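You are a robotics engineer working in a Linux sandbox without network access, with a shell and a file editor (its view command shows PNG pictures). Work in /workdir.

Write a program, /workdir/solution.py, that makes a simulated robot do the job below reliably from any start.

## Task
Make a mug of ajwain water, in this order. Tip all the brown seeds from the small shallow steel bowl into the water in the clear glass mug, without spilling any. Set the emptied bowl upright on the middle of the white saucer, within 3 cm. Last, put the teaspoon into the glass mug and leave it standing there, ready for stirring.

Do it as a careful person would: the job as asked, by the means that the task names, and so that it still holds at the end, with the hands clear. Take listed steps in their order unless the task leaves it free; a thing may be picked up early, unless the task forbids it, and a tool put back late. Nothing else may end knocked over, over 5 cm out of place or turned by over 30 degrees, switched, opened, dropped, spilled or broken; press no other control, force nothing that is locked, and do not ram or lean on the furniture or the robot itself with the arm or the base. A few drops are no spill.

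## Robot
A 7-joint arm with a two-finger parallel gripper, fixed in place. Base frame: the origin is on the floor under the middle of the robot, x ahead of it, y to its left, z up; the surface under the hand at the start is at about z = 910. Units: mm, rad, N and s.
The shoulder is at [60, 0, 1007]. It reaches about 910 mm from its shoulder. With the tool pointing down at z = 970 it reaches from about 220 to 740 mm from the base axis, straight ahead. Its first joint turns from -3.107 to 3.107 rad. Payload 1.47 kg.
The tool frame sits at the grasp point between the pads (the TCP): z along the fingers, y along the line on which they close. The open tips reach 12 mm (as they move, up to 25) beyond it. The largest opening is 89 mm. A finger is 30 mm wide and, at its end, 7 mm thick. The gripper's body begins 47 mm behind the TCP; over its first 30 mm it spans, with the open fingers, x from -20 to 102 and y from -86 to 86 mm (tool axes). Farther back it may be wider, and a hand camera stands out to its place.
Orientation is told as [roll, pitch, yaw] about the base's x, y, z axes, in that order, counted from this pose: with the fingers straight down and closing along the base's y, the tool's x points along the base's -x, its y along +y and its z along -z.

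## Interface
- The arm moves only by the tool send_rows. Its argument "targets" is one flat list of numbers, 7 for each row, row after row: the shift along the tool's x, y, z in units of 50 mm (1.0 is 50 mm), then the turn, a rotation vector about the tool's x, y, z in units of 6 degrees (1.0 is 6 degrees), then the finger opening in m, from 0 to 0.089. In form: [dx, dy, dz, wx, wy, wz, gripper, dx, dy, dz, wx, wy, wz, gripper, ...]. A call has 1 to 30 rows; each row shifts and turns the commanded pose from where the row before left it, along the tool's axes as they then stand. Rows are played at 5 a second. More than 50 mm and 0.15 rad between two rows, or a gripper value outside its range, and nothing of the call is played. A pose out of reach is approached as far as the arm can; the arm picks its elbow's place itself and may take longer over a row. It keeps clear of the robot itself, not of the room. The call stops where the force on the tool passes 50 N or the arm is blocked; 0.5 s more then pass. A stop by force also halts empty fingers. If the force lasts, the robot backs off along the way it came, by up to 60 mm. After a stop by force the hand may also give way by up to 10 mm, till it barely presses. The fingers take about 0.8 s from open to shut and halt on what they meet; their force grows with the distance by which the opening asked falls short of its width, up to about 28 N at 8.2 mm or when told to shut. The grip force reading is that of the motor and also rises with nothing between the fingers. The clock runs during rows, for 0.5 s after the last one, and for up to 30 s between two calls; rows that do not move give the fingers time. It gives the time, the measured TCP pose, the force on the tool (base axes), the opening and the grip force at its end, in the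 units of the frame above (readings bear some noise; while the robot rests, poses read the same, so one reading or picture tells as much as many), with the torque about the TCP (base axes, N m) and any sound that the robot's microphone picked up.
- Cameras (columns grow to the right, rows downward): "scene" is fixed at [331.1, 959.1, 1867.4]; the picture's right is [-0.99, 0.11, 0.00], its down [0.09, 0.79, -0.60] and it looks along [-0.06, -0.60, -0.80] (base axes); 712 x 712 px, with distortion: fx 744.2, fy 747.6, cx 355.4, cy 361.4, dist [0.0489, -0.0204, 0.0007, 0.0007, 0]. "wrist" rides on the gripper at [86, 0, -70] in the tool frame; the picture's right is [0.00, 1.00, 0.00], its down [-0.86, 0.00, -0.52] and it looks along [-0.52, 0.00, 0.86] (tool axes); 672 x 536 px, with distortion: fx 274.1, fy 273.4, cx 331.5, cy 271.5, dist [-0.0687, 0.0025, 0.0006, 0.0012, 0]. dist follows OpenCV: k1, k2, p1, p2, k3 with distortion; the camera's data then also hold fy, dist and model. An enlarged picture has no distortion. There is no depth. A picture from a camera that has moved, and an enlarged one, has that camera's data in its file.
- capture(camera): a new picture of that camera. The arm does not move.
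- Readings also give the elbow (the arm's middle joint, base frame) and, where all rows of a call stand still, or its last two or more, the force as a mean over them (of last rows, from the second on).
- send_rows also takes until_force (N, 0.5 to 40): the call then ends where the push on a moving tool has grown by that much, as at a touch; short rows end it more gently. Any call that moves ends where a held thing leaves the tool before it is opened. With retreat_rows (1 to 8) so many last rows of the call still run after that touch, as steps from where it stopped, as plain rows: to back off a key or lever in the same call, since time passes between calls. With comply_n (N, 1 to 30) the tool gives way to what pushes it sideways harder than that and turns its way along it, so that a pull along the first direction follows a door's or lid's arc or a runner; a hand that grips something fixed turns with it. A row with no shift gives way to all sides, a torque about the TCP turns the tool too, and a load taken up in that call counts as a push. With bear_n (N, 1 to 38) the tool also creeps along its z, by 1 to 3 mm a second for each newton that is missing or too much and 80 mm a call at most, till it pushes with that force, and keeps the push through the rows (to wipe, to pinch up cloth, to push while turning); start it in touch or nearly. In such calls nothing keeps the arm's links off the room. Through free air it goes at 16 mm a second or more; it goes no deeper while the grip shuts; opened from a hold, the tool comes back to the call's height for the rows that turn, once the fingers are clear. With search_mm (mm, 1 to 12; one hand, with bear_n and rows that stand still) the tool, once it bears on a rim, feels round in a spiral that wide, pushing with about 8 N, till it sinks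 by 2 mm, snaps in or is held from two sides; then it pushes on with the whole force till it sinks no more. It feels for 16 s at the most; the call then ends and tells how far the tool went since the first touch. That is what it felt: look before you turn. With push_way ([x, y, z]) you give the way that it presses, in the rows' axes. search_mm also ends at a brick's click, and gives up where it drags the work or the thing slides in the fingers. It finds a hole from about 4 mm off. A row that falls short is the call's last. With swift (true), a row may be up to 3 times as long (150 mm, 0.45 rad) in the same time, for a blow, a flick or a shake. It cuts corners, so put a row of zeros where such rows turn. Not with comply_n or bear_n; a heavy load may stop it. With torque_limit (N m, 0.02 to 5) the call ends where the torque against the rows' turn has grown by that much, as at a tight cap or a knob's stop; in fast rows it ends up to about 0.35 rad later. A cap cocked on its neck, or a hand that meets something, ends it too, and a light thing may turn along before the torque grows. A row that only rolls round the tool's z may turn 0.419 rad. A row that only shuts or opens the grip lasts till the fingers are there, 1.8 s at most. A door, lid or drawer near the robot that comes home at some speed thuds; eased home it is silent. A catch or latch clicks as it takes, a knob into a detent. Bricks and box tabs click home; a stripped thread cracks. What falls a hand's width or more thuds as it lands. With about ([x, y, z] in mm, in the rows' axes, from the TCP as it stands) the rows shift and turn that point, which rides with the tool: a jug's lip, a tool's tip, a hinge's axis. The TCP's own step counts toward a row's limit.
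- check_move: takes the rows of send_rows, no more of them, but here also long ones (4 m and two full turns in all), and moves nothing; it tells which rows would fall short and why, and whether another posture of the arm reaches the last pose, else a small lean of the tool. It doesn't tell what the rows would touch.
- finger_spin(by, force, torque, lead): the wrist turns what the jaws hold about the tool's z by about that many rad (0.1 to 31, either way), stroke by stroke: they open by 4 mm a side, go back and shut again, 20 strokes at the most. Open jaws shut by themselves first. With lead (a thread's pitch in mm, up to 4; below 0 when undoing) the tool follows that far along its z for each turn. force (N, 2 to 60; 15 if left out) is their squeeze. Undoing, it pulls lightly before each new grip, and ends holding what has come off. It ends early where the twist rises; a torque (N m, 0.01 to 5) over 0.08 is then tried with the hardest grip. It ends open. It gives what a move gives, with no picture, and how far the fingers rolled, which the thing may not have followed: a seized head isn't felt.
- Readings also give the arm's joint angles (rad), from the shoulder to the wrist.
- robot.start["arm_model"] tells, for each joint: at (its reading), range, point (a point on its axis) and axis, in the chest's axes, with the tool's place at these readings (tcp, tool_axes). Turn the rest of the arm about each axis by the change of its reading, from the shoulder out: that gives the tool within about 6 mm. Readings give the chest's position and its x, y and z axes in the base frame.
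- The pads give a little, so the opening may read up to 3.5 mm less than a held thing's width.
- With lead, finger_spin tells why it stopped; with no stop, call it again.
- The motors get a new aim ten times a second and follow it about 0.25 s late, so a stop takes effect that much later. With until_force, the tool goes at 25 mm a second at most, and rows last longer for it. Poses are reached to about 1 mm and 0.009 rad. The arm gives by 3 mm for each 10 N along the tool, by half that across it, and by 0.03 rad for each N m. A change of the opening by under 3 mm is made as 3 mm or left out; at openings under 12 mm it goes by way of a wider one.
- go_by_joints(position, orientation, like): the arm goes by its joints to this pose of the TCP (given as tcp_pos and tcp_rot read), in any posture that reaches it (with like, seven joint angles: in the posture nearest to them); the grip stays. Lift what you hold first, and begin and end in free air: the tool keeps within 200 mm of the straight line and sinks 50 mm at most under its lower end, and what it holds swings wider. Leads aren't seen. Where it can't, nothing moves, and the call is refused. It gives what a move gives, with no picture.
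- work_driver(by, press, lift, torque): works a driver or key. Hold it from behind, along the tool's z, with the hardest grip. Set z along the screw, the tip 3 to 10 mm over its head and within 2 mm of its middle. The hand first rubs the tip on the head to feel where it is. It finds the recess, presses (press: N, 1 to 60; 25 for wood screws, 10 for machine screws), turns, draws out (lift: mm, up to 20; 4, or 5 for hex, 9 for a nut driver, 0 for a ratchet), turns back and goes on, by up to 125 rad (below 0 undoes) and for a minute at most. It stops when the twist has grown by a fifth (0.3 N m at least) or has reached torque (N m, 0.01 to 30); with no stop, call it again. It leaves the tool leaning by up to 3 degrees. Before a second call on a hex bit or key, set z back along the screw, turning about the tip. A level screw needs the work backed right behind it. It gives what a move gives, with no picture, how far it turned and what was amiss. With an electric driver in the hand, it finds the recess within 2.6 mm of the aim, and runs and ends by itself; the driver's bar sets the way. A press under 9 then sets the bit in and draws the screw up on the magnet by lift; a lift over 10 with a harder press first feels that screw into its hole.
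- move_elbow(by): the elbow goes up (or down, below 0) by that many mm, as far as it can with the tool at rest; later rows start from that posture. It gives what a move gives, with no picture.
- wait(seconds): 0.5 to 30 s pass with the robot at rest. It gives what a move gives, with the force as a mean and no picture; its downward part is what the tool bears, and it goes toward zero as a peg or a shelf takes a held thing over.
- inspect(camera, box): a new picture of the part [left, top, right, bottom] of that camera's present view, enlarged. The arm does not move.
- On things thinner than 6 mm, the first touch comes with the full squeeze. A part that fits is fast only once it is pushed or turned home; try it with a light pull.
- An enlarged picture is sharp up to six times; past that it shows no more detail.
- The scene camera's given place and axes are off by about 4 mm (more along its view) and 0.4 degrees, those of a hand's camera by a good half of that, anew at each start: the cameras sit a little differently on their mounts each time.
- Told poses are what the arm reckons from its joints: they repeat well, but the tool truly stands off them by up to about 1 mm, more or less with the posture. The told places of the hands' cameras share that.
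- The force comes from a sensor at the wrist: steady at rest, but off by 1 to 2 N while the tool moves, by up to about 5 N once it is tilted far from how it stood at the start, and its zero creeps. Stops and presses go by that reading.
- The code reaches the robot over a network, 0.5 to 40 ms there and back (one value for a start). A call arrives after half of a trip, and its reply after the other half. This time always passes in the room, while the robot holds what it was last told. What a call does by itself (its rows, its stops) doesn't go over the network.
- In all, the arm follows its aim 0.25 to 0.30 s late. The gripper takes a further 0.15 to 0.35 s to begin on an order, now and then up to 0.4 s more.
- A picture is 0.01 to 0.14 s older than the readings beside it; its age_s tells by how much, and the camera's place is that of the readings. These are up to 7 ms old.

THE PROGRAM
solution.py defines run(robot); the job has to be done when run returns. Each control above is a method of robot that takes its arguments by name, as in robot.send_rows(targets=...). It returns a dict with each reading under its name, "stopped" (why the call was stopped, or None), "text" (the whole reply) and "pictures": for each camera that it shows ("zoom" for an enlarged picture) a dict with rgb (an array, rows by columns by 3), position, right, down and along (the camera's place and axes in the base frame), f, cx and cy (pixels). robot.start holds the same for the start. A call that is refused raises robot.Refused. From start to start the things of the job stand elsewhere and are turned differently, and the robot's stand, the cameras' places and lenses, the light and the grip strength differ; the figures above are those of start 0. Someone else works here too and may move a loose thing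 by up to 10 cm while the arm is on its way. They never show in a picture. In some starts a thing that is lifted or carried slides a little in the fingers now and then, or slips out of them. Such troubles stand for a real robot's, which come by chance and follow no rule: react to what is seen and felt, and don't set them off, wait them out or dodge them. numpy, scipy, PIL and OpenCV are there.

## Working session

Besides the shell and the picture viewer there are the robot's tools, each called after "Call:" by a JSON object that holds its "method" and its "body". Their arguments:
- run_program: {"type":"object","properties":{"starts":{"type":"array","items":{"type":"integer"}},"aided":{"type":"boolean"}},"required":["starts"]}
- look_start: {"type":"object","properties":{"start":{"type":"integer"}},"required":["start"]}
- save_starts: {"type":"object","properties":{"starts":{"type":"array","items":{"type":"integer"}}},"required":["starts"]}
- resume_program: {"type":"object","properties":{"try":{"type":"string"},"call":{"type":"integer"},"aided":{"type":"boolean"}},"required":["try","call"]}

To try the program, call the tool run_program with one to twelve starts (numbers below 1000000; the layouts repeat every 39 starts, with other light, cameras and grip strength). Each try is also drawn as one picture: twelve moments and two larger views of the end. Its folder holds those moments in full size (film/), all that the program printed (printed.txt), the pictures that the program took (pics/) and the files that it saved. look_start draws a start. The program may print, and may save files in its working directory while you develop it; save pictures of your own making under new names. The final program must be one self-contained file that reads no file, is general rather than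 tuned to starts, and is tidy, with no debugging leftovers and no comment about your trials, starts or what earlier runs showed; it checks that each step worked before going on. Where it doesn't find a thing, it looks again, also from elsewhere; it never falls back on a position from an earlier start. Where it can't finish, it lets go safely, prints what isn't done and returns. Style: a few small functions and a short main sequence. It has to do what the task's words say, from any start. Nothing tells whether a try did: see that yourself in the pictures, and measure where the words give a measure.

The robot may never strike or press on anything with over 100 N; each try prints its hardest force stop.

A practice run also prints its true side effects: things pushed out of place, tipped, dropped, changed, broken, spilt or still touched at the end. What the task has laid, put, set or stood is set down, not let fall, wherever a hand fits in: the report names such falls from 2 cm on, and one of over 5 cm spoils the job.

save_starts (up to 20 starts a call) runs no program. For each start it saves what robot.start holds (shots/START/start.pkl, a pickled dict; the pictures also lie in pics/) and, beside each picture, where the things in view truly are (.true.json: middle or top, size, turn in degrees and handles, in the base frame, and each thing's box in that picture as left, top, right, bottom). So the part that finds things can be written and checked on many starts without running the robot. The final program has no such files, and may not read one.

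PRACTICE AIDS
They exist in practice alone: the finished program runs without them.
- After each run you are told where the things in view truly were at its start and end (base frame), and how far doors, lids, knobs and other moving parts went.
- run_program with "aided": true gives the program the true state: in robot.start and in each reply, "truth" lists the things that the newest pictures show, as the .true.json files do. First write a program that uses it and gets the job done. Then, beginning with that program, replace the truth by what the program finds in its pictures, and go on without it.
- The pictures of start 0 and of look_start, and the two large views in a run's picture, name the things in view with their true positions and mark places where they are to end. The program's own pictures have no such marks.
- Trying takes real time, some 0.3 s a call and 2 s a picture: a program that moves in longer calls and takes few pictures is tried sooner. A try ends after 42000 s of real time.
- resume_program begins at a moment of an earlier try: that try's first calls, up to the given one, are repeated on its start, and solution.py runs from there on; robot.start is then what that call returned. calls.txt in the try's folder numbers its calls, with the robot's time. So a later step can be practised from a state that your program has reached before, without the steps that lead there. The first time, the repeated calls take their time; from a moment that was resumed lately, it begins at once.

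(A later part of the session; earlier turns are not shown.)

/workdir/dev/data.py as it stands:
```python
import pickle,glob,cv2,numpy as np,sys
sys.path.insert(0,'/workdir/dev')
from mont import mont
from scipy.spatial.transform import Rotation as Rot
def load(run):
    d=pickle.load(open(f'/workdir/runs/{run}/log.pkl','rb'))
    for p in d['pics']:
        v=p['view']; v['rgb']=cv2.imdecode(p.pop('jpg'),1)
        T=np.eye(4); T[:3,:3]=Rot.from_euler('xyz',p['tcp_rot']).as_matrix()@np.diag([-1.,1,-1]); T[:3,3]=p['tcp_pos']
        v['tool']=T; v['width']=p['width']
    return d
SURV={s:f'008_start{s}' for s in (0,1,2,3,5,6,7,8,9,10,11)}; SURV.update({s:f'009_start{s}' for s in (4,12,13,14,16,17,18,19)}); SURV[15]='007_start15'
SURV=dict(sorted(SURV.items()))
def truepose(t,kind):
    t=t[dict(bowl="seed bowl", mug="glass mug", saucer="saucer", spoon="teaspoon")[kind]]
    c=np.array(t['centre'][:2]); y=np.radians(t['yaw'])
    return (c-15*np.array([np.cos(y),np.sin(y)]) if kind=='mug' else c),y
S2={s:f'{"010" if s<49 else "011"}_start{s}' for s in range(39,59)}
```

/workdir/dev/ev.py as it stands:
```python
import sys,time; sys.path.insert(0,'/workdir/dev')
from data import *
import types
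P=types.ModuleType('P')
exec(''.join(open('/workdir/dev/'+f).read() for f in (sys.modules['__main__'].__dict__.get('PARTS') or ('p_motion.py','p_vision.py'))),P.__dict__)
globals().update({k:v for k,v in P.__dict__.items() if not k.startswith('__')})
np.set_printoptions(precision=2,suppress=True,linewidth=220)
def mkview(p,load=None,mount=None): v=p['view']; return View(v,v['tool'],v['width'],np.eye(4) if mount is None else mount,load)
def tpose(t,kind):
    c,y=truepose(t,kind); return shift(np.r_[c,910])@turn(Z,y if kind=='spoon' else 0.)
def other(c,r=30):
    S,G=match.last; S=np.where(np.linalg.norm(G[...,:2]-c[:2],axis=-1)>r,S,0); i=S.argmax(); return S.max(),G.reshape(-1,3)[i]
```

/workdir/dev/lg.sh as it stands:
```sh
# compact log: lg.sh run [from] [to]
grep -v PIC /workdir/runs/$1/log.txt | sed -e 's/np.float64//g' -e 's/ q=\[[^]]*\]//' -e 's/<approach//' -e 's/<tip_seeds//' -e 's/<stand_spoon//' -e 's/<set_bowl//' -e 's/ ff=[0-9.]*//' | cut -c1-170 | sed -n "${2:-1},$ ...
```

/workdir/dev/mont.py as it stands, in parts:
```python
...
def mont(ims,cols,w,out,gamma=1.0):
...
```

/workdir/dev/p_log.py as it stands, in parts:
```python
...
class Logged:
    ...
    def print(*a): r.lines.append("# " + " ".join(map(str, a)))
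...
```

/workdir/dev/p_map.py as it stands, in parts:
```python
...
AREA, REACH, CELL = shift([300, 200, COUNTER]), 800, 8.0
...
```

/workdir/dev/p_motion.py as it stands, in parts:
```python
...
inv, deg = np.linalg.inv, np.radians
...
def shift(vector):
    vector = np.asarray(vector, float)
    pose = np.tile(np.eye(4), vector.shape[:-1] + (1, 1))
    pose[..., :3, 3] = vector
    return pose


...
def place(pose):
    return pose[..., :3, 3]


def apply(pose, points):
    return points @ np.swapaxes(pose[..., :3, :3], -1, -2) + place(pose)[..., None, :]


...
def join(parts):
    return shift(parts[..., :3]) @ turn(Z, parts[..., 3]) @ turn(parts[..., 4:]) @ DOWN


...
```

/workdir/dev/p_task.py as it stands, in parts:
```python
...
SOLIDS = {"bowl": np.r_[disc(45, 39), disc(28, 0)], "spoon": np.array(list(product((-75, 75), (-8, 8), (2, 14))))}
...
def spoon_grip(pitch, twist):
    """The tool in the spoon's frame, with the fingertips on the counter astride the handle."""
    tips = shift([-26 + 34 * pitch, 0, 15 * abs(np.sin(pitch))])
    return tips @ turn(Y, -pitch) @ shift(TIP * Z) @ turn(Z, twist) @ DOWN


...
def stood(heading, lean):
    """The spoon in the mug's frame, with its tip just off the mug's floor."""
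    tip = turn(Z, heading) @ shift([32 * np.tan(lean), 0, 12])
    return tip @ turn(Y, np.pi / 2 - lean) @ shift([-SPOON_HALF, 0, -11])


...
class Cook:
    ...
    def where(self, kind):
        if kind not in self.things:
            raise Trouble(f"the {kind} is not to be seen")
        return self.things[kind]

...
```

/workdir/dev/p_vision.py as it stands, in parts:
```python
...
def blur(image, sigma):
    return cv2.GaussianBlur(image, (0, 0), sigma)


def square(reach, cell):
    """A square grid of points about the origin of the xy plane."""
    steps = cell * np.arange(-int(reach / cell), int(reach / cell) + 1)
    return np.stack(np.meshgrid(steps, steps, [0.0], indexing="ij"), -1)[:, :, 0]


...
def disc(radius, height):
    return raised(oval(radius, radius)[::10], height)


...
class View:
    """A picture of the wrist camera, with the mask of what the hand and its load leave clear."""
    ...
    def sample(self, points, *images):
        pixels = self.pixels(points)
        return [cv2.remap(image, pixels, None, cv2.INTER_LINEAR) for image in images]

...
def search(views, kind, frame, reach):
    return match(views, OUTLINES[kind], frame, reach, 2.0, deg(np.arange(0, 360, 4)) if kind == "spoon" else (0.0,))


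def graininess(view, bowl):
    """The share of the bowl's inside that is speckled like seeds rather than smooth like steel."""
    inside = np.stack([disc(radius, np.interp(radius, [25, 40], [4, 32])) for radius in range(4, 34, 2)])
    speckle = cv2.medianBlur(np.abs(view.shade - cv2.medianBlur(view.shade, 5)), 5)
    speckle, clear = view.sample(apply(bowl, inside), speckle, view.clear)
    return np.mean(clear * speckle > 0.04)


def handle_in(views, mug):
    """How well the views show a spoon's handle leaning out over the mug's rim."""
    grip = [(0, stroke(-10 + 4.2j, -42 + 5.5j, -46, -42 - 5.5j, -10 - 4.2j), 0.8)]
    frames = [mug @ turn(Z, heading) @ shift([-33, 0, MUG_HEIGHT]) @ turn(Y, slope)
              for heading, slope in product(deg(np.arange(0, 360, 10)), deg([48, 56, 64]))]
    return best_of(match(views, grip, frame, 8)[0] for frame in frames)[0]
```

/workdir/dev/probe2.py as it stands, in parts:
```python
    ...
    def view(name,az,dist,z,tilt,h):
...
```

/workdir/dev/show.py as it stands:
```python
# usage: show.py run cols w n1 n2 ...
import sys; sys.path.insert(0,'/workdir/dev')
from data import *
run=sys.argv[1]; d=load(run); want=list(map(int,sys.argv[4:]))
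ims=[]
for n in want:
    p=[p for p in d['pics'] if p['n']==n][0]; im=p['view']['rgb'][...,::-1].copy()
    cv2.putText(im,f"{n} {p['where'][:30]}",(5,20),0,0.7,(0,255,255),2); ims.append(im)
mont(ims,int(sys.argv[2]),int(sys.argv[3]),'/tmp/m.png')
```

Call:
{"method": "run_program", "body": {"starts": [47,55,39,40,41,42], "aided": true}}

```text
start 47: the program ran to its end; ended at 151 s after 95 calls; force stops 0; side effects: none; picture: runs/014_start47/film.png
truly, at the start (base frame, mm): seed bowl middle [535.0, 386.0, 929.0], turned 84.0 degrees; glass mug middle [380.0, 228.0, 955.0], turned -177.0 degrees; saucer middle [25.0, 566.0, 920.0], turned 165.0 degrees; teaspoon middle [702.0, 37.0, 918.0], turned 35.0 degrees
truly, at the end (base frame, mm): seed bowl middle [22.0, 565.0, 936.0], turned 142.0 degrees; glass mug middle [380.0, 228.0, 955.0], turned -177.0 degrees; saucer middle [25.0, 566.0, 920.0], turned 165.0 degrees; teaspoon middle [381.0, 234.0, 978.0], turned -29.0 degrees; glass mug top [395.0, 229.0, 919.0], turned -177.0 degrees; steel tumbler middle [711.0, 244.0, 957.0], turned -45.0 degrees
truly, parts that move: kettle switch turns from 0 (shut) to 14 (open) degrees: 0 at the start, 0 to 0 on the way, 0 at the end; kettle lid turns from 0 (shut) to 82 (open) degrees: -0 at the start, -0 to -0 on the way, -0 at the end; grinder dial turns from 0 (shut) to 144 (open) degrees: 0 at the start, 0 to 0 on the way, 0 at the end; kitchen scale tare button slides from 0 (shut) to 2 (open) mm: -0 at the start, -0 to -0 on the way, -0 at the end; induction plate heat dial turns from 210 (shut) to 0 (open) degrees: 210 at the start, 210 to 210 on the way, 210 at the end
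# SL handle 0.85

start 55: the program ran to its end; ended at 288 s after 167 calls; force stops 0; side effects: none; picture: runs/014_start55/film.png
truly, at the start (base frame, mm): seed bowl middle [711.0, 403.0, 929.0], turned -151.0 degrees; glass mug middle [507.0, 637.0, 955.0], turned -136.0 degrees; saucer middle [280.0, 595.0, 920.0], turned -134.0 degrees; teaspoon middle [557.0, 317.0, 918.0], turned 163.0 degrees; glass mug top [518.0, 647.0, 919.0], turned -136.0 degrees
truly, at the end (base frame, mm): seed bowl middle [281.0, 587.0, 936.0], turned -167.0 degrees; glass mug middle [507.0, 637.0, 955.0], turned -136.0 degrees; saucer middle [280.0, 595.0, 920.0], turned -134.0 degrees; teaspoon middle [532.0, 653.0, 978.0], turned -162.0 degrees; glass mug top [518.0, 647.0, 919.0], turned -136.0 degrees; grinder dial middle [403.0, 802.0, 982.0], turned to 0.0 degrees (shut 0.0, open 144.0); grinder jar lid middle [432.0, 882.0, 1172.0], turned 160.0 degrees; kettle lid middle [601.0, 793.0, 1105.0], turned to -0.0 degrees (shut 0.0, open 82.0); kettle switch middle [559.0, 704.0, 948.0], turned to 0.0 degrees (shut 0.0, open 14.0); steel tumbler middle [261.0, 757.0, 957.0], turned -45.0 degrees; grinder jar middle [410.0, 890.0, 1109.0], turned 160.0 degrees; kettle middle [617.0, 770.0, 1014.0], turned -53.0 degrees; mixer grinder middle [432.0, 882.0, 988.0], turned -20.0 degrees; kettle base middle [598.0, 795.0, 921.0], turned -53.0 degrees
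truly, parts that move: kettle switch turns from 0 (shut) to 14 (open) degrees: 0 at the start, 0 to 0 on the way, 0 at the end; kettle lid turns from 0 (shut) to 82 (open) degrees: -0 at the start, -0 to -0 on the way, -0 at the end; grinder dial turns from 0 (shut) to 144 (open) degrees: 0 at the start, 0 to 0 on the way, 0 at the end; kitchen scale tare button slides from 0 (shut) to 2 (open) mm: -0 at the start, -0 to -0 on the way, -0 at the end
# SL Trouble: tip_seeds the arm fell short of its aim
# SL Trouble: tip_seeds the bowl does not sit right in the fingers
# SL Trouble: stand_spoon there is no free way to the mug
# SL Trouble: stand_spoon the arm fell short of its aim
# SL Trouble: stand_spoon the arm fell short of its aim
# SL Trouble: stand_spoon the arm fell short of its aim
# SL Trouble: stand_spoon the arm fell short of its aim
# Not done stand_spoon

start 39: the program ran to its end; ended at 510 s after 310 calls; force stops 0; side effects: none; picture: runs/014_start39/film.png
truly, at the start (base frame, mm): seed bowl middle [455.0, 293.0, 929.0], turned 157.0 degrees; glass mug middle [265.0, 366.0, 955.0], turned 163.0 degrees; saucer middle [145.0, 677.0, 920.0], turned -132.0 degrees; teaspoon middle [617.0, 47.0, 918.0], turned -163.0 degrees
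truly, at the end (base frame, mm): seed bowl middle [143.0, 674.0, 936.0], turned 170.0 degrees; glass mug middle [265.0, 366.0, 955.0], turned 163.0 degrees; saucer middle [145.0, 677.0, 920.0], turned -132.0 degrees; teaspoon middle [652.0, 49.0, 918.0], turned -166.0 degrees; glass mug top [279.0, 361.0, 919.0], turned 163.0 degrees; steel tumbler middle [746.0, 279.0, 957.0], turned -45.0 degrees; tea strainer middle [852.0, 258.0, 934.0], turned 43.0 degrees; jar lid middle [875.0, 412.0, 995.0], turned -57.0 degrees; ajwain jar middle [875.0, 412.0, 955.0], turned -57.0 degrees
truly, parts that move: kitchen scale tare button slides from 0 (shut) to 2 (open) mm: -0 at the start, -0 to -0 on the way, -0 at the end; grinder dial turns from 0 (shut) to 144 (open) degrees: 0 at the start, 0 to 0 on the way, 0 at the end; kettle switch turns from 0 (shut) to 14 (open) degrees: 0 at the start, 0 to 0 on the way, 0 at the end; narrow unit drawer slides from 0 (shut) to 475 (open) mm: 0 at the start, 0 to 0 on the way, 0 at the end; induction plate heat dial turns from 210 (shut) to 0 (open) degrees: 210 at the start, 210 to 210 on the way, 210 at the end
# SL Trouble: stand_spoon the mug is gone
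# SL Trouble: stand_spoon the mug is gone
# SL Trouble: stand_spoon it slipped out of the fingers
# SL Trouble: stand_spoon it slipped out of the fingers
# SL Trouble: stand_spoon the mug is gone
# Not done stand_spoon

start 40: the program ran to its end; ended at 157 s after 96 calls; force stops 0; side effects: none; picture: runs/014_start40/film.png
truly, at the start (base frame, mm): seed bowl middle [546.0, 550.0, 929.0], turned 162.0 degrees; glass mug middle [300.0, 315.0, 955.0], turned 107.0 degrees; saucer middle [128.0, 492.0, 920.0], turned 134.0 degrees; teaspoon middle [465.0, 290.0, 918.0], turned 140.0 degrees
truly, at the end (base frame, mm): seed bowl middle [127.0, 492.0, 936.0], turned -168.0 degrees; glass mug middle [300.0, 315.0, 955.0], turned 107.0 degrees; saucer middle [128.0, 492.0, 920.0], turned 134.0 degrees; teaspoon middle [290.0, 305.0, 978.0], turned -16.0 degrees; glass mug top [305.0, 301.0, 919.0], turned 107.0 degrees
truly, parts that move: kettle switch turns from 0 (shut) to 14 (open) degrees: 0 at the start, 0 to 0 on the way, 0 at the end; grinder dial turns from 0 (shut) to 144 (open) degrees: 0 at the start, 0 to 0 on the way, 0 at the end; kitchen scale tare button slides from 0 (shut) to 2 (open) mm: -0 at the start, -0 to -0 on the way, -0 at the end
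# SL handle 0.81

start 41: the program ran to its end; ended at 387 s after 233 calls; force stops 0; side effects: none; picture: runs/014_start41/film.png
truly, at the start (base frame, mm): seed bowl middle [662.0, 439.0, 929.0], turned 37.0 degrees; glass mug middle [248.0, 501.0, 955.0], turned 85.0 degrees; saucer middle [37.0, 634.0, 920.0], turned 27.0 degrees; teaspoon middle [471.0, 78.0, 918.0], turned 92.0 degrees
truly, at the end (base frame, mm): seed bowl middle [37.0, 633.0, 936.0], turned 71.0 degrees; glass mug middle [248.0, 501.0, 955.0], turned 85.0 degrees; saucer middle [37.0, 634.0, 920.0], turned 27.0 degrees; teaspoon middle [258.0, 497.0, 978.0], turned -133.0 degrees; steel tumbler middle [226.0, 721.0, 957.0], turned -45.0 degrees
truly, parts that move: kettle switch turns from 0 (shut) to 14 (open) degrees: 0 at the start, 0 to 0 on the way, 0 at the end; grinder dial turns from 0 (shut) to 144 (open) degrees: 0 at the start, 0 to 0 on the way, 0 at the end; kitchen scale tare button slides from 0 (shut) to 2 (open) mm: -0 at the start, -0 to -0 on the way, -0 at the end; kettle lid turns from 0 (shut) to 82 (open) degrees: -0 at the start, -0 to -0 on the way, -0 at the end
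# SL Trouble: stand_spoon it slipped out of the fingers
# SL Trouble: stand_spoon it slipped out of the fingers
# SL Trouble: stand_spoon it slipped out of the fingers
# SL handle 1.14

start 42: the program ran to its end; ended at 166 s after 96 calls; force stops 0; side effects: none; picture: runs/014_start42/film.png
truly, at the start (base frame, mm): seed bowl middle [332.0, 193.0, 929.0], turned -5.0 degrees; glass mug middle [449.0, 472.0, 955.0], turned -126.0 degrees; saucer middle [127.0, 559.0, 920.0], turned -45.0 degrees; teaspoon middle [568.0, 144.0, 918.0], turned -7.0 degrees; glass mug top [457.0, 484.0, 919.0], turned -126.0 degrees
truly, at the end (base frame, mm): seed bowl middle [123.0, 558.0, 936.0], turned 100.0 degrees; glass mug middle [449.0, 472.0, 955.0], turned -126.0 degrees; saucer middle [127.0, 559.0, 920.0], turned -45.0 degrees; teaspoon middle [456.0, 499.0, 978.0], turned -83.0 degrees; glass mug top [458.0, 484.0, 919.0], turned -126.0 degrees; steel tumbler middle [226.0, 651.0, 957.0], turned -45.0 degrees; grinder dial middle [368.0, 695.0, 982.0], turned to 0.0 degrees (shut 0.0, open 144.0); grinder jar lid middle [397.0, 776.0, 1172.0], turned 160.0 degrees; grinder jar middle [375.0, 784.0, 1109.0], turned 160.0 degrees; kettle switch middle [524.0, 598.0, 948.0], turned to 0.0 degrees (shut 0.0, open 14.0); kettle lid middle [566.0, 687.0, 1105.0], turned to -0.0 degrees (shut 0.0, open 82.0); mixer grinder middle [397.0, 776.0, 988.0], turned -20.0 degrees; kettle middle [582.0, 664.0, 1014.0], turned -53.0 degrees; kettle base middle [563.0, 689.0, 921.0], turned -53.0 degrees; kitchen scale tare button middle [84.0, 733.0, 929.0], slid to -0.0 (shut 0.0, open 2.0)
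truly, parts that move: kettle switch turns from 0 (shut) to 14 (open) degrees: 0 at the start, 0 to 0 on the way, 0 at the end; kettle lid turns from 0 (shut) to 82 (open) degrees: -0 at the start, -0 to -0 on the way, -0 at the end; grinder dial turns from 0 (shut) to 144 (open) degrees: 0 at the start, 0 to 0 on the way, 0 at the end; kitchen scale tare button slides from 0 (shut) to 2 (open) mm: -0 at the start, -0 to -0 on the way, -0 at the end
# SL handle 1.05
```

```bash
cd /workdir; sh dev/lg.sh 014_start39 | grep '^#' | grep -v "^# plan" | cut -c1-120| sed -n 1,70p; echo; sh dev/lg.sh 014_start55 | grep -B4 'Trouble' | cut -c1-200
```

```text
# survey {'bowl': [1.04, 0.53, 0.52], 'mug': [1.21, 0.61, 0.46], 'saucer': [1.1, 0.53, 0.45], 'spoon': [0.9, 0.7, 0.64],
# styles [ 6.  8. 19.  6.  8. 19.]
# confirm bowl 1.08 [453. 293.] 1.4
# confirm bowl 1.06 [453. 293.] 0.0
# held 0.88 [1.  0.9 0.3] 0.0
# held 0.88 [ 0. -0. -0.] 0.0
# grain 0.0
# held 0.83 [-0.   0.9  0.3] 0.0
# confirm mug 1.34 [278. 361.] 1.0
# held 0.82 [0.  0.9 0.3] 0.0
# confirm mug 1.16 [277. 361.] 1.0
# held 0.86 [ 1.  -0.9 -2.3] 0.0
# grain 0.0
# held 0.86 [-0. -0.  6.] 0.0
# grain 0.0
# held 1.0 [0.  0.9 6.3] 0.0
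# confirm saucer 1.1 [144. 677.] 1.0
# held 1.01 [-0.   0.9 12.3] 0.0
# confirm saucer 1.09 [143. 677.] 1.0
# confirm bowl 1.0 [140.9 673.3] 4.2
# confirm saucer 1.1 [143. 678.] 1.0
# styles [ 35.  37.  37.  38.  64.  53. 157.  89.]
# confirm spoon 0.96 [616.4  46.5] 2.2
# confirm spoon 0.96 [614.4  45.9] 2.0
# confirm mug 0.57 [278. 358.] 3.2
# again mug 0.57 [281. 363.]
# SL Trouble: stand_spoon the mug is gone
# survey {'bowl': [0.92, 0.54, 0.5], 'mug': [1.01, 0.56, 0.44], 'saucer': [1.1, 0.54, 0.46], 'spoon': [0.86, 0.69, 0.57]
# styles [ 35.  37.  37.  38.  60.  54. 137.  89.]
# confirm spoon 0.91 [615.1  45.2] 3.0
# confirm spoon 0.95 [613.9  45.9] 1.4
# confirm mug 0.58 [279. 357.] 3.2
# again mug 0.57 [278. 362.]
# SL Trouble: stand_spoon the mug is gone
# survey {'bowl': [0.91, 0.55, 0.5], 'mug': [0.98, 0.71, 0.44], 'saucer': [1.1, 0.54, 0.44], 'spoon': [0.89, 0.7, 0.62],
# styles [ 35.  37.  37.  38.  61.  54. 139.  89.]
# confirm spoon 0.9 [613.8  46.4] 2.2
# confirm spoon 0.92 [614.4  44.5] 2.0
# SL Trouble: stand_spoon it slipped out of the fingers
# survey {'bowl': [0.93, 0.52, 0.49], 'mug': [1.04, 0.71, 0.54], 'saucer': [1.09, 0.53, 0.47], 'spoon': [0.79, 0.69, 0.6
# styles [ 35.  37.  38.  38.  61.  54. 142.  89.]
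# confirm spoon 0.78 [645.1  53. ] 5.0
# confirm spoon 0.83 [642.   53.2] 3.2
# SL Trouble: stand_spoon it slipped out of the fingers
# survey {'bowl': [0.92, 0.55, 0.52], 'mug': [1.01, 0.51, 0.45], 'saucer': [1.09, 0.55, 0.46], 'spoon': [0.78, 0.72, 0.6
# styles [ 36.  37.  37.  38.  60.  54. 137.  89.]
# confirm spoon 0.79 [649.7  47.3] 3.6
# confirm spoon 0.8 [646.8  46.5] 3.0
# confirm mug 0.01 [274. 363.] 5.0
# again mug 0.3 [136. 302.]
# SL Trouble: stand_spoon the mug is gone
# Not done stand_spoon

51 tip_seeds t=95.8 p=[513.0, 610.3, 1084.0] F=[-1.0, -0.1, -3.4] w=6.3 
# held 0.8 [-0.9 -0.9 -2.6] 0.0
# grain 0.0
53 back_along t=100.4 p=[469.9, 684.8, 1107.4] F=[-0.2, -0.7, -1.9] w=6.3 ['out of reach, approached as far as the arm can: row 19 (row 19: the arm is stretched; short by
# SL Trouble: tip_seeds the arm fell short of its aim
54 free_hand t=101.1 p=[470.0, 683.1, 1110.1] F=[-0.4, -0.1, -1.7] w=6.3 ['out of reach, approached as far as the arm can: row 1 (row 1: the arm is stretched; short by 7.
55 set_grip<survey t=103.7 p=[469.2, 683.3, 1110.2] F=[-0.4, -0.5, -1.4] w=88.8 ['heard: thud']
57 raise_elbow<survey t=108.9 p=[279.7, 322.3, 1251.5] F=[-0.4, 0.2, -1.2] w=88.8 ['out of reach, approached as far as the arm can: row 1']
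# held 0.18 [-1.  -0.9 -2.4] 12.0
# SL Trouble: tip_seeds the bowl does not sit right in the fingers
--
145 lower_spoon t=249.1 p=[509.9, 646.1, 1020.1] F=[-0.1, 0.6, -0.7] w=7.9 
146 set_grip<release<lower_spoon t=250.9 p=[509.7, 646.1, 1021.0] F=[-0.2, 0.5, -0.4] w=19.5 
147 release<lower_spoon t=252.2 p=[471.5, 635.4, 1042.1] F=[-0.4, 0.6, -0.6] w=19.5 
148 release<lower_spoon t=253.3 p=[471.4, 635.2, 1102.3] F=[-0.2, 0.7, -0.5] w=19.5 
# SL Trouble: stand_spoon there is no free way to the mug
149 set_grip<release<free_hand t=255.3 p=[471.2, 635.4, 1102.3] F=[-0.2, 0.8, -0.6] w=27.7 
150 release<free_hand t=256.6 p=[433.4, 625.3, 1124.5] F=[0.2, 0.7, -0.9] w=27.7 
151 release<free_hand t=258.3 p=[433.1, 625.5, 1185.2] F=[-0.3, 0.8, -0.8] w=27.7 
153 travel<survey t=264.1 p=[408.5, 574.9, 1195.0] F=[-0.3, 0.7, -0.5] w=88.8 ['out of reach, approached as far as the arm can: row 10 (row 10: the arm is stretched; shor
# SL Trouble: stand_spoon the arm fell short of its aim
154 set_grip<release<free_hand t=266.3 p=[408.4, 574.5, 1194.0] F=[0.2, 0.8, -0.4] w=27.7 
155 release<free_hand t=267.2 p=[405.7, 574.1, 1196.8] F=[0.2, 0.8, 0.0] w=27.7 ['out of reach, approached as far as the arm can: row 1 (row 1: the arm is stretched; shor
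157 travel<survey t=270.9 p=[403.4, 570.2, 1196.5] F=[0.1, 0.8, -0.1] w=88.4 ['out of reach, approached as far as the arm can: row 3 (row 3: the arm is stretched; short b
# SL Trouble: stand_spoon the arm fell short of its aim
158 set_grip<release<free_hand t=273.6 p=[403.5, 570.1, 1196.8] F=[0.1, 0.8, -0.2] w=27.7 
159 release<free_hand t=274.8 p=[398.8, 570.4, 1200.0] F=[0.1, 0.8, -0.3] w=27.7 ['out of reach, approached as far as the arm can: row 1 (row 1: the arm is stretched; sho
161 travel<survey t=278.3 p=[396.0, 564.8, 1197.5] F=[0.1, 0.7, -0.2] w=88.8 ['out of reach, approached as far as the arm can: row 4 (row 4: the arm is stretched; short b
# SL Trouble: stand_spoon the arm fell short of its aim
162 set_grip<release<free_hand t=280.4 p=[395.9, 564.8, 1197.4] F=[0.2, 0.6, -0.2] w=28.1 
163 release<free_hand t=281.2 p=[392.6, 565.2, 1200.1] F=[0.0, 0.6, -0.1] w=28.1 ['out of reach, approached as far as the arm can: row 1 (row 1: the arm is stretched; sho
165 travel<survey t=284.9 p=[390.9, 558.6, 1197.2] F=[0.2, 0.8, -0.1] w=88.8 ['out of reach, approached as far as the arm can: row 4 (row 4: the arm is stretched; short b
# SL Trouble: stand_spoon the arm fell short of its aim
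```

```bash
cd /workdir; for r in 014_start39 014_start41; do echo $r; grep -v PIC runs/$r/log.txt | awk '/shut_on<take_spoon/{f=1} f&&!/^#/{print} /Trouble|set_grip<release/{f=0}' | sed -e 's/ F=.*w=/ w=/' -e 's/ ff=.*q=\[[^]]*\]//' -e 's/<stand_spoon//' -e 's/<approach//' | cut -c1-130; done; grep -n "PIC" runs/014_start39/log.txt | grep -v survey | awk '{print $1,$2}' | tr '\n' ';' | sed 's/<approach//g; s/<stand_spoon//g; s/<tip_seeds//g; s/[0-9]*://g' | cut -c1-900
```

```text
014_start39
74 set_grip<shut_on<take_spoon t=124.7 p=[637.9, 53.7, 938.3] w=8.1 
75 take_spoon t=127.0 p=[636.2, 52.0, 1052.8] w=8.1 
78 travel<go<lower_spoon t=133.6 p=[355.3, 282.9, 1135.9] w=8.1 
82 travel<go<look_round<find_again<lower_spoon t=135.8 p=[341.8, 193.2, 1175.5] w=8.1 
85 travel<go<look_round<find_again<lower_spoon t=138.3 p=[265.0, 280.4, 1175.7] w=8.1 
136 set_grip<shut_on<take_spoon t=227.7 p=[636.9, 53.1, 937.9] w=8.1 
137 take_spoon t=229.8 p=[637.3, 52.7, 1052.8] w=8.1 
140 travel<go<lower_spoon t=236.0 p=[334.8, 266.3, 1136.0] w=8.1 
144 travel<go<look_round<find_again<lower_spoon t=238.3 p=[320.8, 177.1, 1176.8] w=8.1 
147 travel<go<look_round<find_again<lower_spoon t=240.7 p=[244.5, 264.5, 1176.2] w=8.1 
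198 set_grip<shut_on<take_spoon t=328.4 p=[638.3, 51.5, 938.1] w=8.1 
199 take_spoon t=330.3 p=[637.3, 50.9, 1031.7] w=0.0 ['stopped in row 7: the held thing left the tool; the commanded pose is now t
241 set_grip<shut_on<take_spoon t=401.2 p=[668.6, 58.0, 935.3] w=8.4 
242 take_spoon t=402.4 p=[667.9, 58.5, 996.0] w=0.0 ['stopped in row 5: the held thing left the tool; the commanded pose is now th
285 set_grip<shut_on<take_spoon t=472.4 p=[673.0, 54.0, 935.0] w=8.4 
286 take_spoon t=474.6 p=[671.4, 53.8, 1049.2] w=8.4 
289 travel<go<lower_spoon t=481.4 p=[381.0, 322.9, 1132.4] w=8.4 
290 travel<go<lower_spoon t=482.7 p=[370.6, 332.5, 1135.0] w=8.4 
294 travel<go<look_round<find_again<lower_spoon t=485.0 p=[360.1, 243.5, 1174.9] w=8.4 
297 travel<go<look_round<find_again<lower_spoon t=487.4 p=[281.1, 328.4, 1175.2] w=8.4 
014_start41
74 set_grip<shut_on<take_spoon t=126.0 p=[471.0, 58.6, 939.8] w=7.6 
75 take_spoon t=128.1 p=[469.1, 58.7, 1054.5] w=7.6 
78 travel<go<lower_spoon t=131.5 p=[376.1, 203.0, 1083.0] w=0.0 ['stopped in row 14: the held thing left the tool; the commanded p
121 set_grip<shut_on<take_spoon t=206.3 p=[451.3, 105.6, 939.4] w=7.6 
122 take_spoon t=208.4 p=[449.0, 106.7, 1054.8] w=7.6 
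125 travel<go<lower_spoon t=211.2 p=[372.0, 222.5, 1080.8] w=0.0 ['heard: thud', 'stopped in row 11: the held thing left the tool;
168 set_grip<shut_on<take_spoon t=284.9 p=[434.0, 153.8, 939.4] w=7.6 
169 take_spoon t=286.6 p=[433.6, 153.2, 1027.7] w=0.0 ['stopped in row 7: the held thing left the tool; the commanded pose is now 
212 set_grip<shut_on<take_spoon t=360.3 p=[464.1, 141.5, 939.6] w=7.6 
213 take_spoon t=362.4 p=[464.3, 142.6, 1054.0] w=7.6 
216 travel<go<lower_spoon t=368.5 p=[217.6, 457.9, 1132.6] w=7.6 
218 approach<lower_spoon t=369.7 p=[246.3, 486.5, 1113.2] w=7.6 
220 lower_spoon t=370.4 p=[240.4, 482.5, 1113.0] w=7.6 
221 lower_spoon t=375.8 p=[240.1, 482.4, 1019.7] w=7.6 
222 set_grip<release<lower_spoon t=377.5 p=[240.1, 482.4, 1019.7] w=19.9 
35 confirm<take_bowl;37 confirm<take_bowl;41 take_bowl;42 tip_seeds;45 confirm;47 confirm;51 tip_seeds;53 tip_seeds;56 confirm<set_bowl;58 confirm<set_bowl;64 confirm<set_bowl;65 confirm<set_bowl;69 confirm<take_spoon;71 confirm<take_spoon;76 take_spoon;79 confirm<lower_spoon;80 look_round<find_again<lower_spoon;83 look_round<find_again<lower_spoon;86 look_round<find_again<lower_spoon;131 confirm<take_spoon;133 confirm<take_spoon;138 take_spoon;141 confirm<lower_spoon;142 look_round<find_again<lower_spoon;145 look_round<find_again<lower_spoon;148 look_round<find_again<lower_spoon;193 confirm<take_spoon;195 confirm<take_spoon;236 confirm<take_spoon;238 confirm<take_spoon;280 confirm<take_spoon;282 confirm<take_spoon;287 take_spoon;291 confirm<lower_spoon;292 look_round<find_again<lower_spoon;295 look_round<find_again<lower_spoon;298 look_round<find_again<lower_spoon;
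```

```bash
cd /workdir; python3 dev/show.py 014_start39 3 520 42 79 83 236 238 291; grep "^23[68] \|^28[02] " runs/014_start39/log.txt | sed 's/.*spoon=/spoon=/'
```

```text
spoon=[647.0, 53.0, 918.0],-166.0,18
spoon=[647.0, 53.0, 918.0],-166.0,18
spoon=[652.0, 48.0, 918.0],-165.0,13
spoon=[652.0, 48.0, 918.0],-165.0,13
```

View /tmp/m.png

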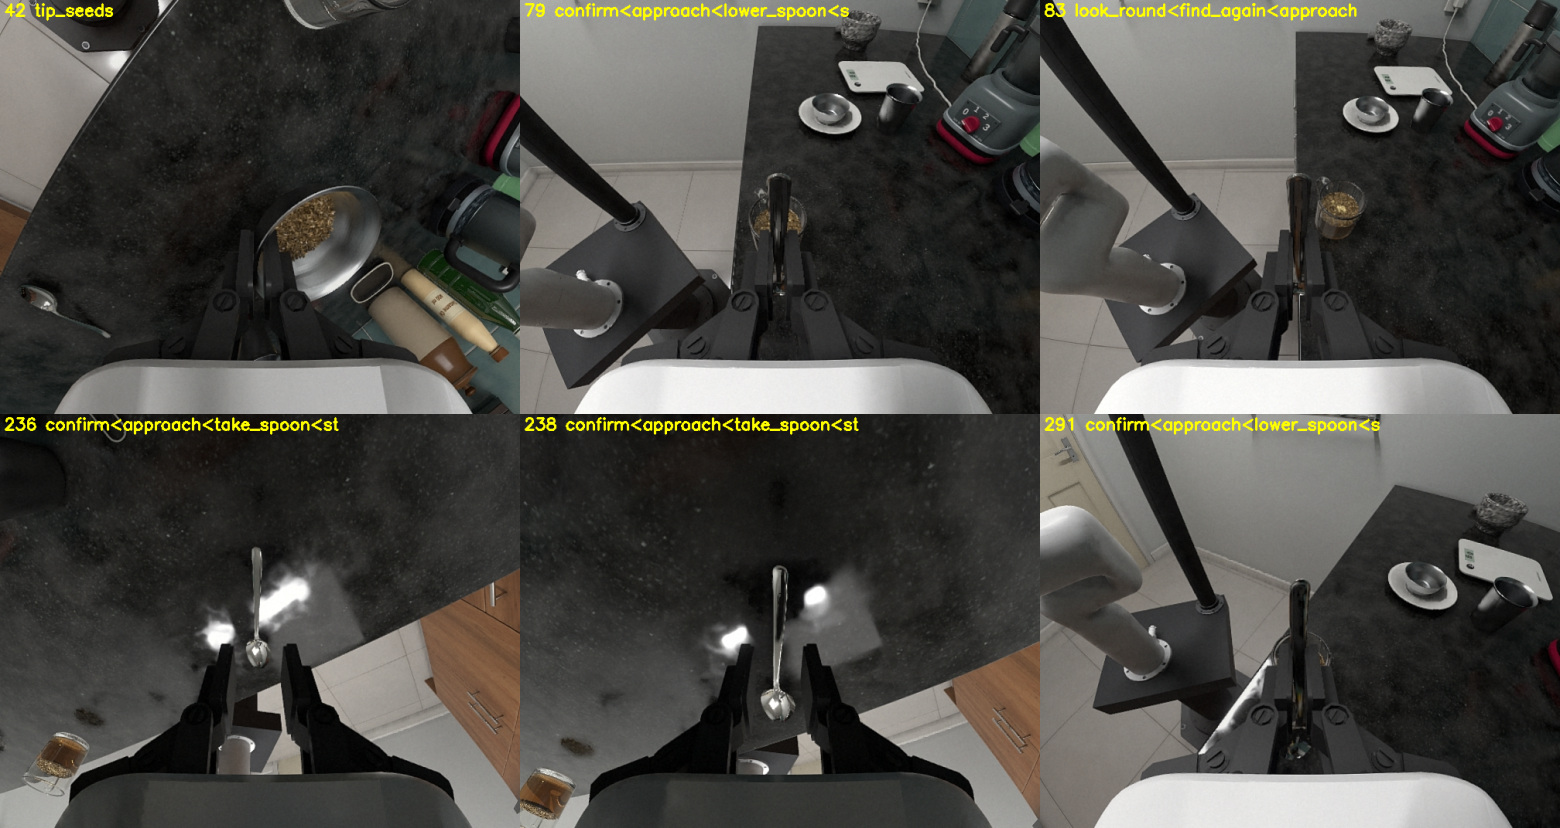

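```bash
cd /workdir; cat > /tmp/o.py <<'E'
PARTS=('p_motion.py','p_vision.py','p_map.py','p_task.py')
import sys; sys.path.insert(0,'/workdir/dev')
from ev import *
d=load('014_start39')
S=[p for p in d['pics'] if 'survey' in p['where']]
m=d['pics'][20]['mount']
ims=[]
for k in (0,1):
    vs=[mkview(p,mount=m) for p in S[14*k:14*k+14]]
    G=apply(shift([350,350,910]),square(200,1.))
    A=np.array([np.where(v.sample(G,v.clear)[0][...,None]>0.9,v.sample(G,v.colour)[0],np.nan) for v in vs])
    ims.append(np.nan_to_num(np.nanmedian(A,0)).astype(np.uint8)[::-1,::-1,::-1].copy())
p=[p for p in d['pics'] if p['n']==236][0]; ims.append(p['view']['rgb'][330:536,0:206,::-1])
mont(ims,3,450,'/tmp/m.png',0.6)
E
python3 /tmp/o.py 2>/dev/null
```

```text
(no output)
```

View /tmp/m.png

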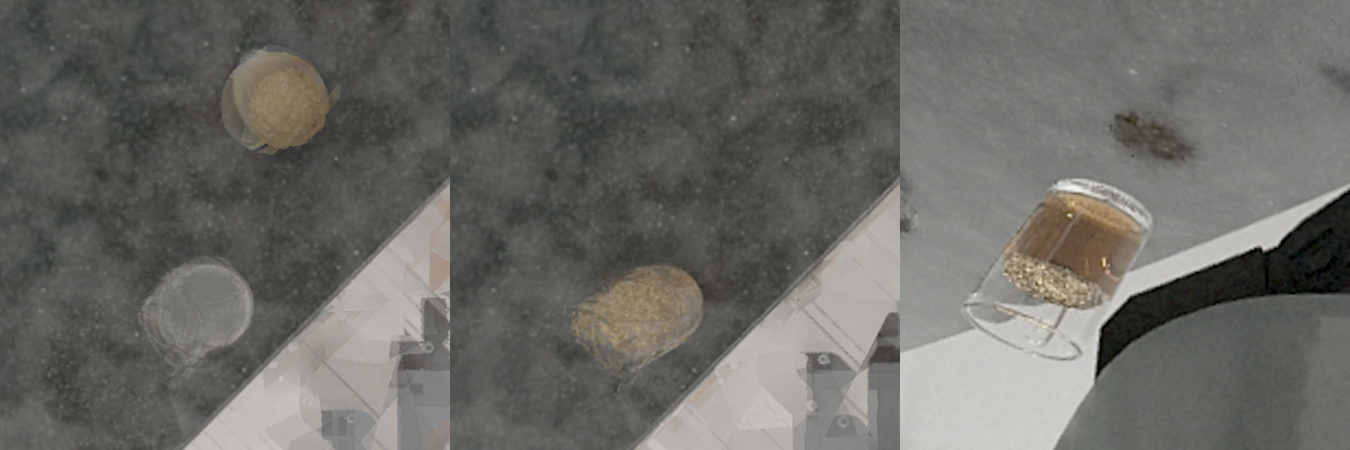

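```bash
cd /workdir; cat > /tmp/g.py <<'E'
PARTS=('p_motion.py','p_vision.py','p_map.py','p_task.py')
import sys; sys.path.insert(0,'/workdir/dev')
from ev import *
def gr(view,bowl):
    inside = np.stack([disc(radius, np.interp(radius, [25, 40], [4, 32])) for radius in range(4, 34, 2)])
    s=view.shade
    f=blur(s,0.7)-blur(s,2.0)
    dx,dy=cv2.Sobel(f,-1,1,0)/8,cv2.Sobel(f,-1,0,1)/8
    a,b,c=blur(dx*dx,2),blur(dx*dy,2),blur(dy*dy,2)
    low=np.sqrt(np.maximum((a+c)/2-np.sqrt((a-c)**2/4+b*b),0))
    r,g,bl=np.moveaxis(np.log(blur(view.colour,2)+10),-1,0)
    sp,br,clear=view.sample(apply(bowl,inside),low,r-bl,view.clear)
    ok=clear>0.9
    return np.percentile(sp[ok],[50,70,90])*1000, np.percentile((sp*np.maximum(br,0))[ok],[70,90,97])*1000
for run in sys.argv[1:]:
    d=load(run); print(run)
    for p in d['pics']:
        if p['load']!='bowl' or p['where']!='tip_seeds': continue
        v=mkview(p,mount=p['mount'])
        print(' ',p['n'],round(graininess(v,v.tool@p['held']),3),*gr(v,v.tool@p['held']))
E
python3 /tmp/g.py 014_start39 014_start40 014_start41 014_start42 014_start47 014_start55
cat > /tmp/ru.py <<'E'
PARTS=('p_motion.py','p_vision.py','p_map.py','p_task.py')
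import sys; sys.path.insert(0,'/workdir/dev')
from ev import *
M=pickle.load(open('/workdir/dev/maps.pkl','rb')); print(type(M), type(M[39]), [type(x) for x in M[39]])
E
python3 /tmp/ru.py; cat dev/mkmaps.py
```

```text
014_start39
  42 0.605 [52.34 62.   75.2 ] [33.97 41.32 48.74]
  51 0.062 [ 7.19  9.01 19.48] [0.12 0.36 0.48]
  53 0.052 [ 5.2   6.9  12.56] [0.   0.47 2.01]
014_start40
  43 0.578 [38.23 45.09 55.32] [20.9  25.15 28.95]
  52 0.047 [ 5.41  6.82 14.26] [0.1  0.28 0.59]
  54 0.053 [ 4.25  5.73 10.56] [0.   0.64 2.22]
014_start41
  42 0.508 [34.37 43.29 54.54] [20.42 24.98 31.25]
  51 0.038 [ 7.34  9.23 15.47] [0.64 0.95 1.18]
  53 0.02 [3.78 5.66 9.02] [0.07 0.25 0.43]
014_start42
  42 0.665 [64.78 78.23 95.45] [29.82 35.54 40.54]
  52 0.11 [ 9.54 12.06 20.51] [0.   0.   0.16]
  54 0.115 [ 7.62 11.81 20.73] [0. 0. 0.]
014_start47
  42 0.535 [44.25 53.85 68.43] [32.04 39.14 45.28]
  51 0.035 [ 2.86  4.17 13.32] [0.92 2.01 3.51]
  53 0.033 [ 3.12  5.35 10.67] [0.55 0.95 1.36]
014_start55
  43 0.558 [60.45 69.04 82.29] [37.73 43.93 49.89]
  52 0.022 [ 4.93  6.41 14.99] [1.94 2.56 5.33]
  105 0.002 [2.84 4.04 8.05] [0.27 0.34 0.44]
  114 0.023 [ 5.51  7.17 16.59] [2.16 3.32 5.98]
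  116 0.008 [2.28 4.35 7.64] [0.07 0.2  0.41]
<class 'dict'> <class 'tuple'> [<class 'numpy.ndarray'>, <class 'dict'>, <class 'dict'>]
PARTS=('p_motion.py','p_vision.py','p_map.py')
import sys; sys.path.insert(0,'dev')
from ev import *
from kitchen import kitchen
R={};out=[]
for s,r in S2.items():
    d=load(r); Ps=[p for p in d['pics'] if 'survey' in p['where']]; V=[mkview(p) for p in Ps]; t=Ps[-1]['truth']; calibrate(V)
    H=clutter_heights(V); o=f'{s}'; K={}
    for kind in OUTLINES:
        F=match(V,OUTLINES[kind],AREA,650,2.,deg(np.arange(0,360,4)) if kind=='spoon' else (0.,))
        if kind=='tumbler':
            o+=' | T '+' '.join(f'{a:.2f}' for a,_ in F[:4])
            for _,p in F[:2]: H=without(H,kind,p)
            for _,p in F[:2]: H=np.maximum(H,94*(distance_from(p)<40))
        else:
            K[kind]=tpose(t,kind); o+=f" | {kind} {F[0][0]:.2f}/{F[1][0]:.2f} e={gap(K[kind],F[0][1])[0]:.0f}"; H=without(H,kind,F[0][1])
    print(o,flush=True); R[s]=(H,K,d['start'])
    im=cv2.resize(cv2.applyColorMap((H/400*255).astype(np.uint8),cv2.COLORMAP_JET),(402,402),interpolation=0)
    for _,c,r,h in kitchen(s)+[(k,place(p)[:2],10,0) for k,p in K.items()]: cv2.circle(im,tuple(int(a) for a in (c-[300,200]+800)[::-1]/4),int(r/4),(255,255,255))
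    out.append(im[100:380,60:400])
pickle.dump(R,open('dev/maps.pkl','wb')); mont(out,5,340,'/tmp/m.png')
```

```bash
cd /workdir; cat > /tmp/ru.py <<'E'
PARTS=('p_motion.py','p_vision.py','p_map.py','p_task.py')
import sys; sys.path.insert(0,'/workdir/dev')
from ev import *
for run in sys.argv[1:]:
    d=load(run); P_=d['pics']
    idx=[i for i,p in enumerate(P_) if 'survey' in p['where']]
    for k in range(len(idx)//14):
        ii=idx[14*k:14*k+14]
        if ii[-1]-ii[0]!=13: break
        m=P_[min(ii[-1]+1,len(P_)-1)]['mount']; V=[mkview(P_[i],mount=m) for i in ii]; t=P_[ii[-1]]['truth']
        F=search(V,'spoon',AREA,650)
        print(run,k,'handle',round(handle_in(V,tpose(t,'mug')),2),'tilt',t['teaspoon']['tilt'],' | '.join(f"{s:.2f} {place(p)[:2].round()} r{np.hypot(*place(p)[:2]):.0f}" for s,p in F[:4]),flush=True)
E
python3 /tmp/ru.py 014_start39 014_start40 014_start41 014_start42 014_start47
```

```text
014_start39 0 handle 0.49 tilt 0 0.90 [618.  48.] r620 | 0.70 [844. 788.] r1155 | 0.64 [912. 798.] r1212 | 0.62 [938. 782.] r1221
014_start39 1 handle 0.52 tilt 5 0.86 [618.  46.] r620 | 0.69 [838. 792.] r1153 | 0.57 [216. 332.] r396 | 0.57 [896. 844.] r1231
014_start39 2 handle 0.56 tilt 3 0.89 [616.  46.] r618 | 0.70 [842. 790.] r1155 | 0.62 [846. 850.] r1199 | 0.61 [-166.  710.] r729
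014_start39 3 handle 0.53 tilt 18 0.79 [650.  54.] r652 | 0.69 [844. 788.] r1155 | 0.62 [900. 786.] r1195 | 0.61 [950. 790.] r1236
014_start39 4 handle 0.51 tilt 13 0.78 [652.  50.] r654 | 0.72 [838. 790.] r1152 | 0.60 [894. 840.] r1227 | 0.58 [926. 648.] r1130
014_start40 0 handle 0.46 tilt 0 1.04 [464. 292.] r548 | 0.68 [ 20. 842.] r842 | 0.67 [808. 756.] r1107 | 0.64 [ 38. 442.] r444
014_start41 0 handle 0.5 tilt 0 1.09 [472.  80.] r479 | 0.70 [808. 756.] r1107 | 0.68 [ 18. 840.] r840 | 0.60 [ 754. -450.] r878
014_start41 1 handle 0.55 tilt 5 1.09 [436. 120.] r452 | 0.69 [816. 746.] r1106 | 0.68 [ 20. 842.] r842 | 0.60 [-332.  804.] r870
014_start41 2 handle 0.52 tilt 13 0.98 [416. 164.] r447 | 0.68 [806. 758.] r1106 | 0.68 [ 22. 842.] r842 | 0.59 [-332.  806.] r872
014_start41 3 handle 0.51 tilt 177 0.90 [448. 160.] r476 | 0.69 [808. 756.] r1107 | 0.67 [ 18. 840.] r840 | 0.62 [-148.  172.] r227
014_start42 0 handle 0.61 tilt 0 1.00 [572. 142.] r589 | 0.69 [ 20. 768.] r768 | 0.61 [810. 682.] r1059 | 0.53 [-328.  734.] r804
014_start47 0 handle 0.4 tilt 0 0.98 [708.  38.] r709 | 0.70 [ 24. 842.] r842 | 0.66 [810. 756.] r1108 | 0.59 [ 52. 808.] r810
```

```bash
cd /workdir; cat > /tmp/vis.py <<'E'
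PARTS=('p_motion.py','p_vision.py','p_map.py','p_task.py')
import sys; sys.path.insert(0,'/workdir/dev')
from ev import *
d=load('014_start39'); p=d['pics'][20]
for twist in (0,np.pi):
  print('twist',twist)
  for off in [(0,0,95),(20,0,105),(40,0,115),(60,0,115),(0,70,95),(30,70,105),(0,90,105),(40,90,115),(60,70,115),(70,90,115),(120,0,95),(160,0,95),(200,0,95)]:
    o=''
    for pitch in (30,15,0,-15):
      for lean in (14,22):
        g=spoon_grip(deg(pitch),twist); v=View(p['view'],p['view']['tool'],8,np.eye(4),apply(inv(g),SOLIDS['spoon']))
        tool=shift(off)@stood(0.,deg(lean))@g
        f=[v.sample(apply(v.tool@inv(tool),disc(37,h))[None],v.clear)[0].mean() for h in (90,55,10)]
        o+=' '+''.join(str(min(9,int(x*10))) for x in f)
      o+=' |'
    print(off,o)
E
python3 /tmp/vis.py
```

```text
twist 0
(0, 0, 95)  995 887 | 640 752 | 400 400 | 000 100 |
(20, 0, 105)  897 889 | 850 863 | 400 520 | 000 000 |
(40, 0, 115)  899 889 | 862 874 | 300 520 | 000 000 |
(60, 0, 115)  889 788 | 884 886 | 500 840 | 000 100 |
(0, 70, 95)  996 998 | 950 963 | 500 510 | 100 300 |
(30, 70, 105)  999 999 | 962 985 | 700 830 | 000 400 |
(0, 90, 105)  985 997 | 840 852 | 300 400 | 000 100 |
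(40, 90, 115)  999 999 | 962 995 | 600 830 | 000 300 |
(60, 70, 115)  999 999 | 994 997 | 810 950 | 000 400 |
(70, 90, 115)  999 999 | 995 998 | 930 960 | 000 600 |
(120, 0, 95)  768 766 | 668 667 | 673 654 | 500 530 |
(160, 0, 95)  666 666 | 667 665 | 556 557 | 300 330 |
(200, 0, 95)  555 555 | 555 554 | 446 443 | 110 100 |
twist 3.141592653589793
(0, 0, 95)  000 000 | 000 000 | 000 000 | 000 000 |
(20, 0, 105)  000 200 | 000 000 | 000 000 | 000 000 |
(40, 0, 115)  200 210 | 000 000 | 000 000 | 000 000 |
(60, 0, 115)  210 321 | 000 000 | 000 000 | 000 000 |
(0, 70, 95)  554 655 | 320 432 | 000 100 | 000 000 |
(30, 70, 105)  765 876 | 542 543 | 200 320 | 000 000 |
(0, 90, 105)  665 777 | 432 543 | 100 200 | 000 000 |
(40, 90, 115)  997 999 | 654 865 | 420 541 | 000 200 |
(60, 70, 115)  986 997 | 654 765 | 320 431 | 000 100 |
(70, 90, 115)  999 999 | 976 997 | 541 653 | 200 410 |
(120, 0, 95)  762 765 | 430 742 | 000 300 | 000 000 |
(160, 0, 95)  985 999 | 732 772 | 300 530 | 000 000 |
(200, 0, 95)  999 999 | 760 975 | 430 743 | 000 300 |
```

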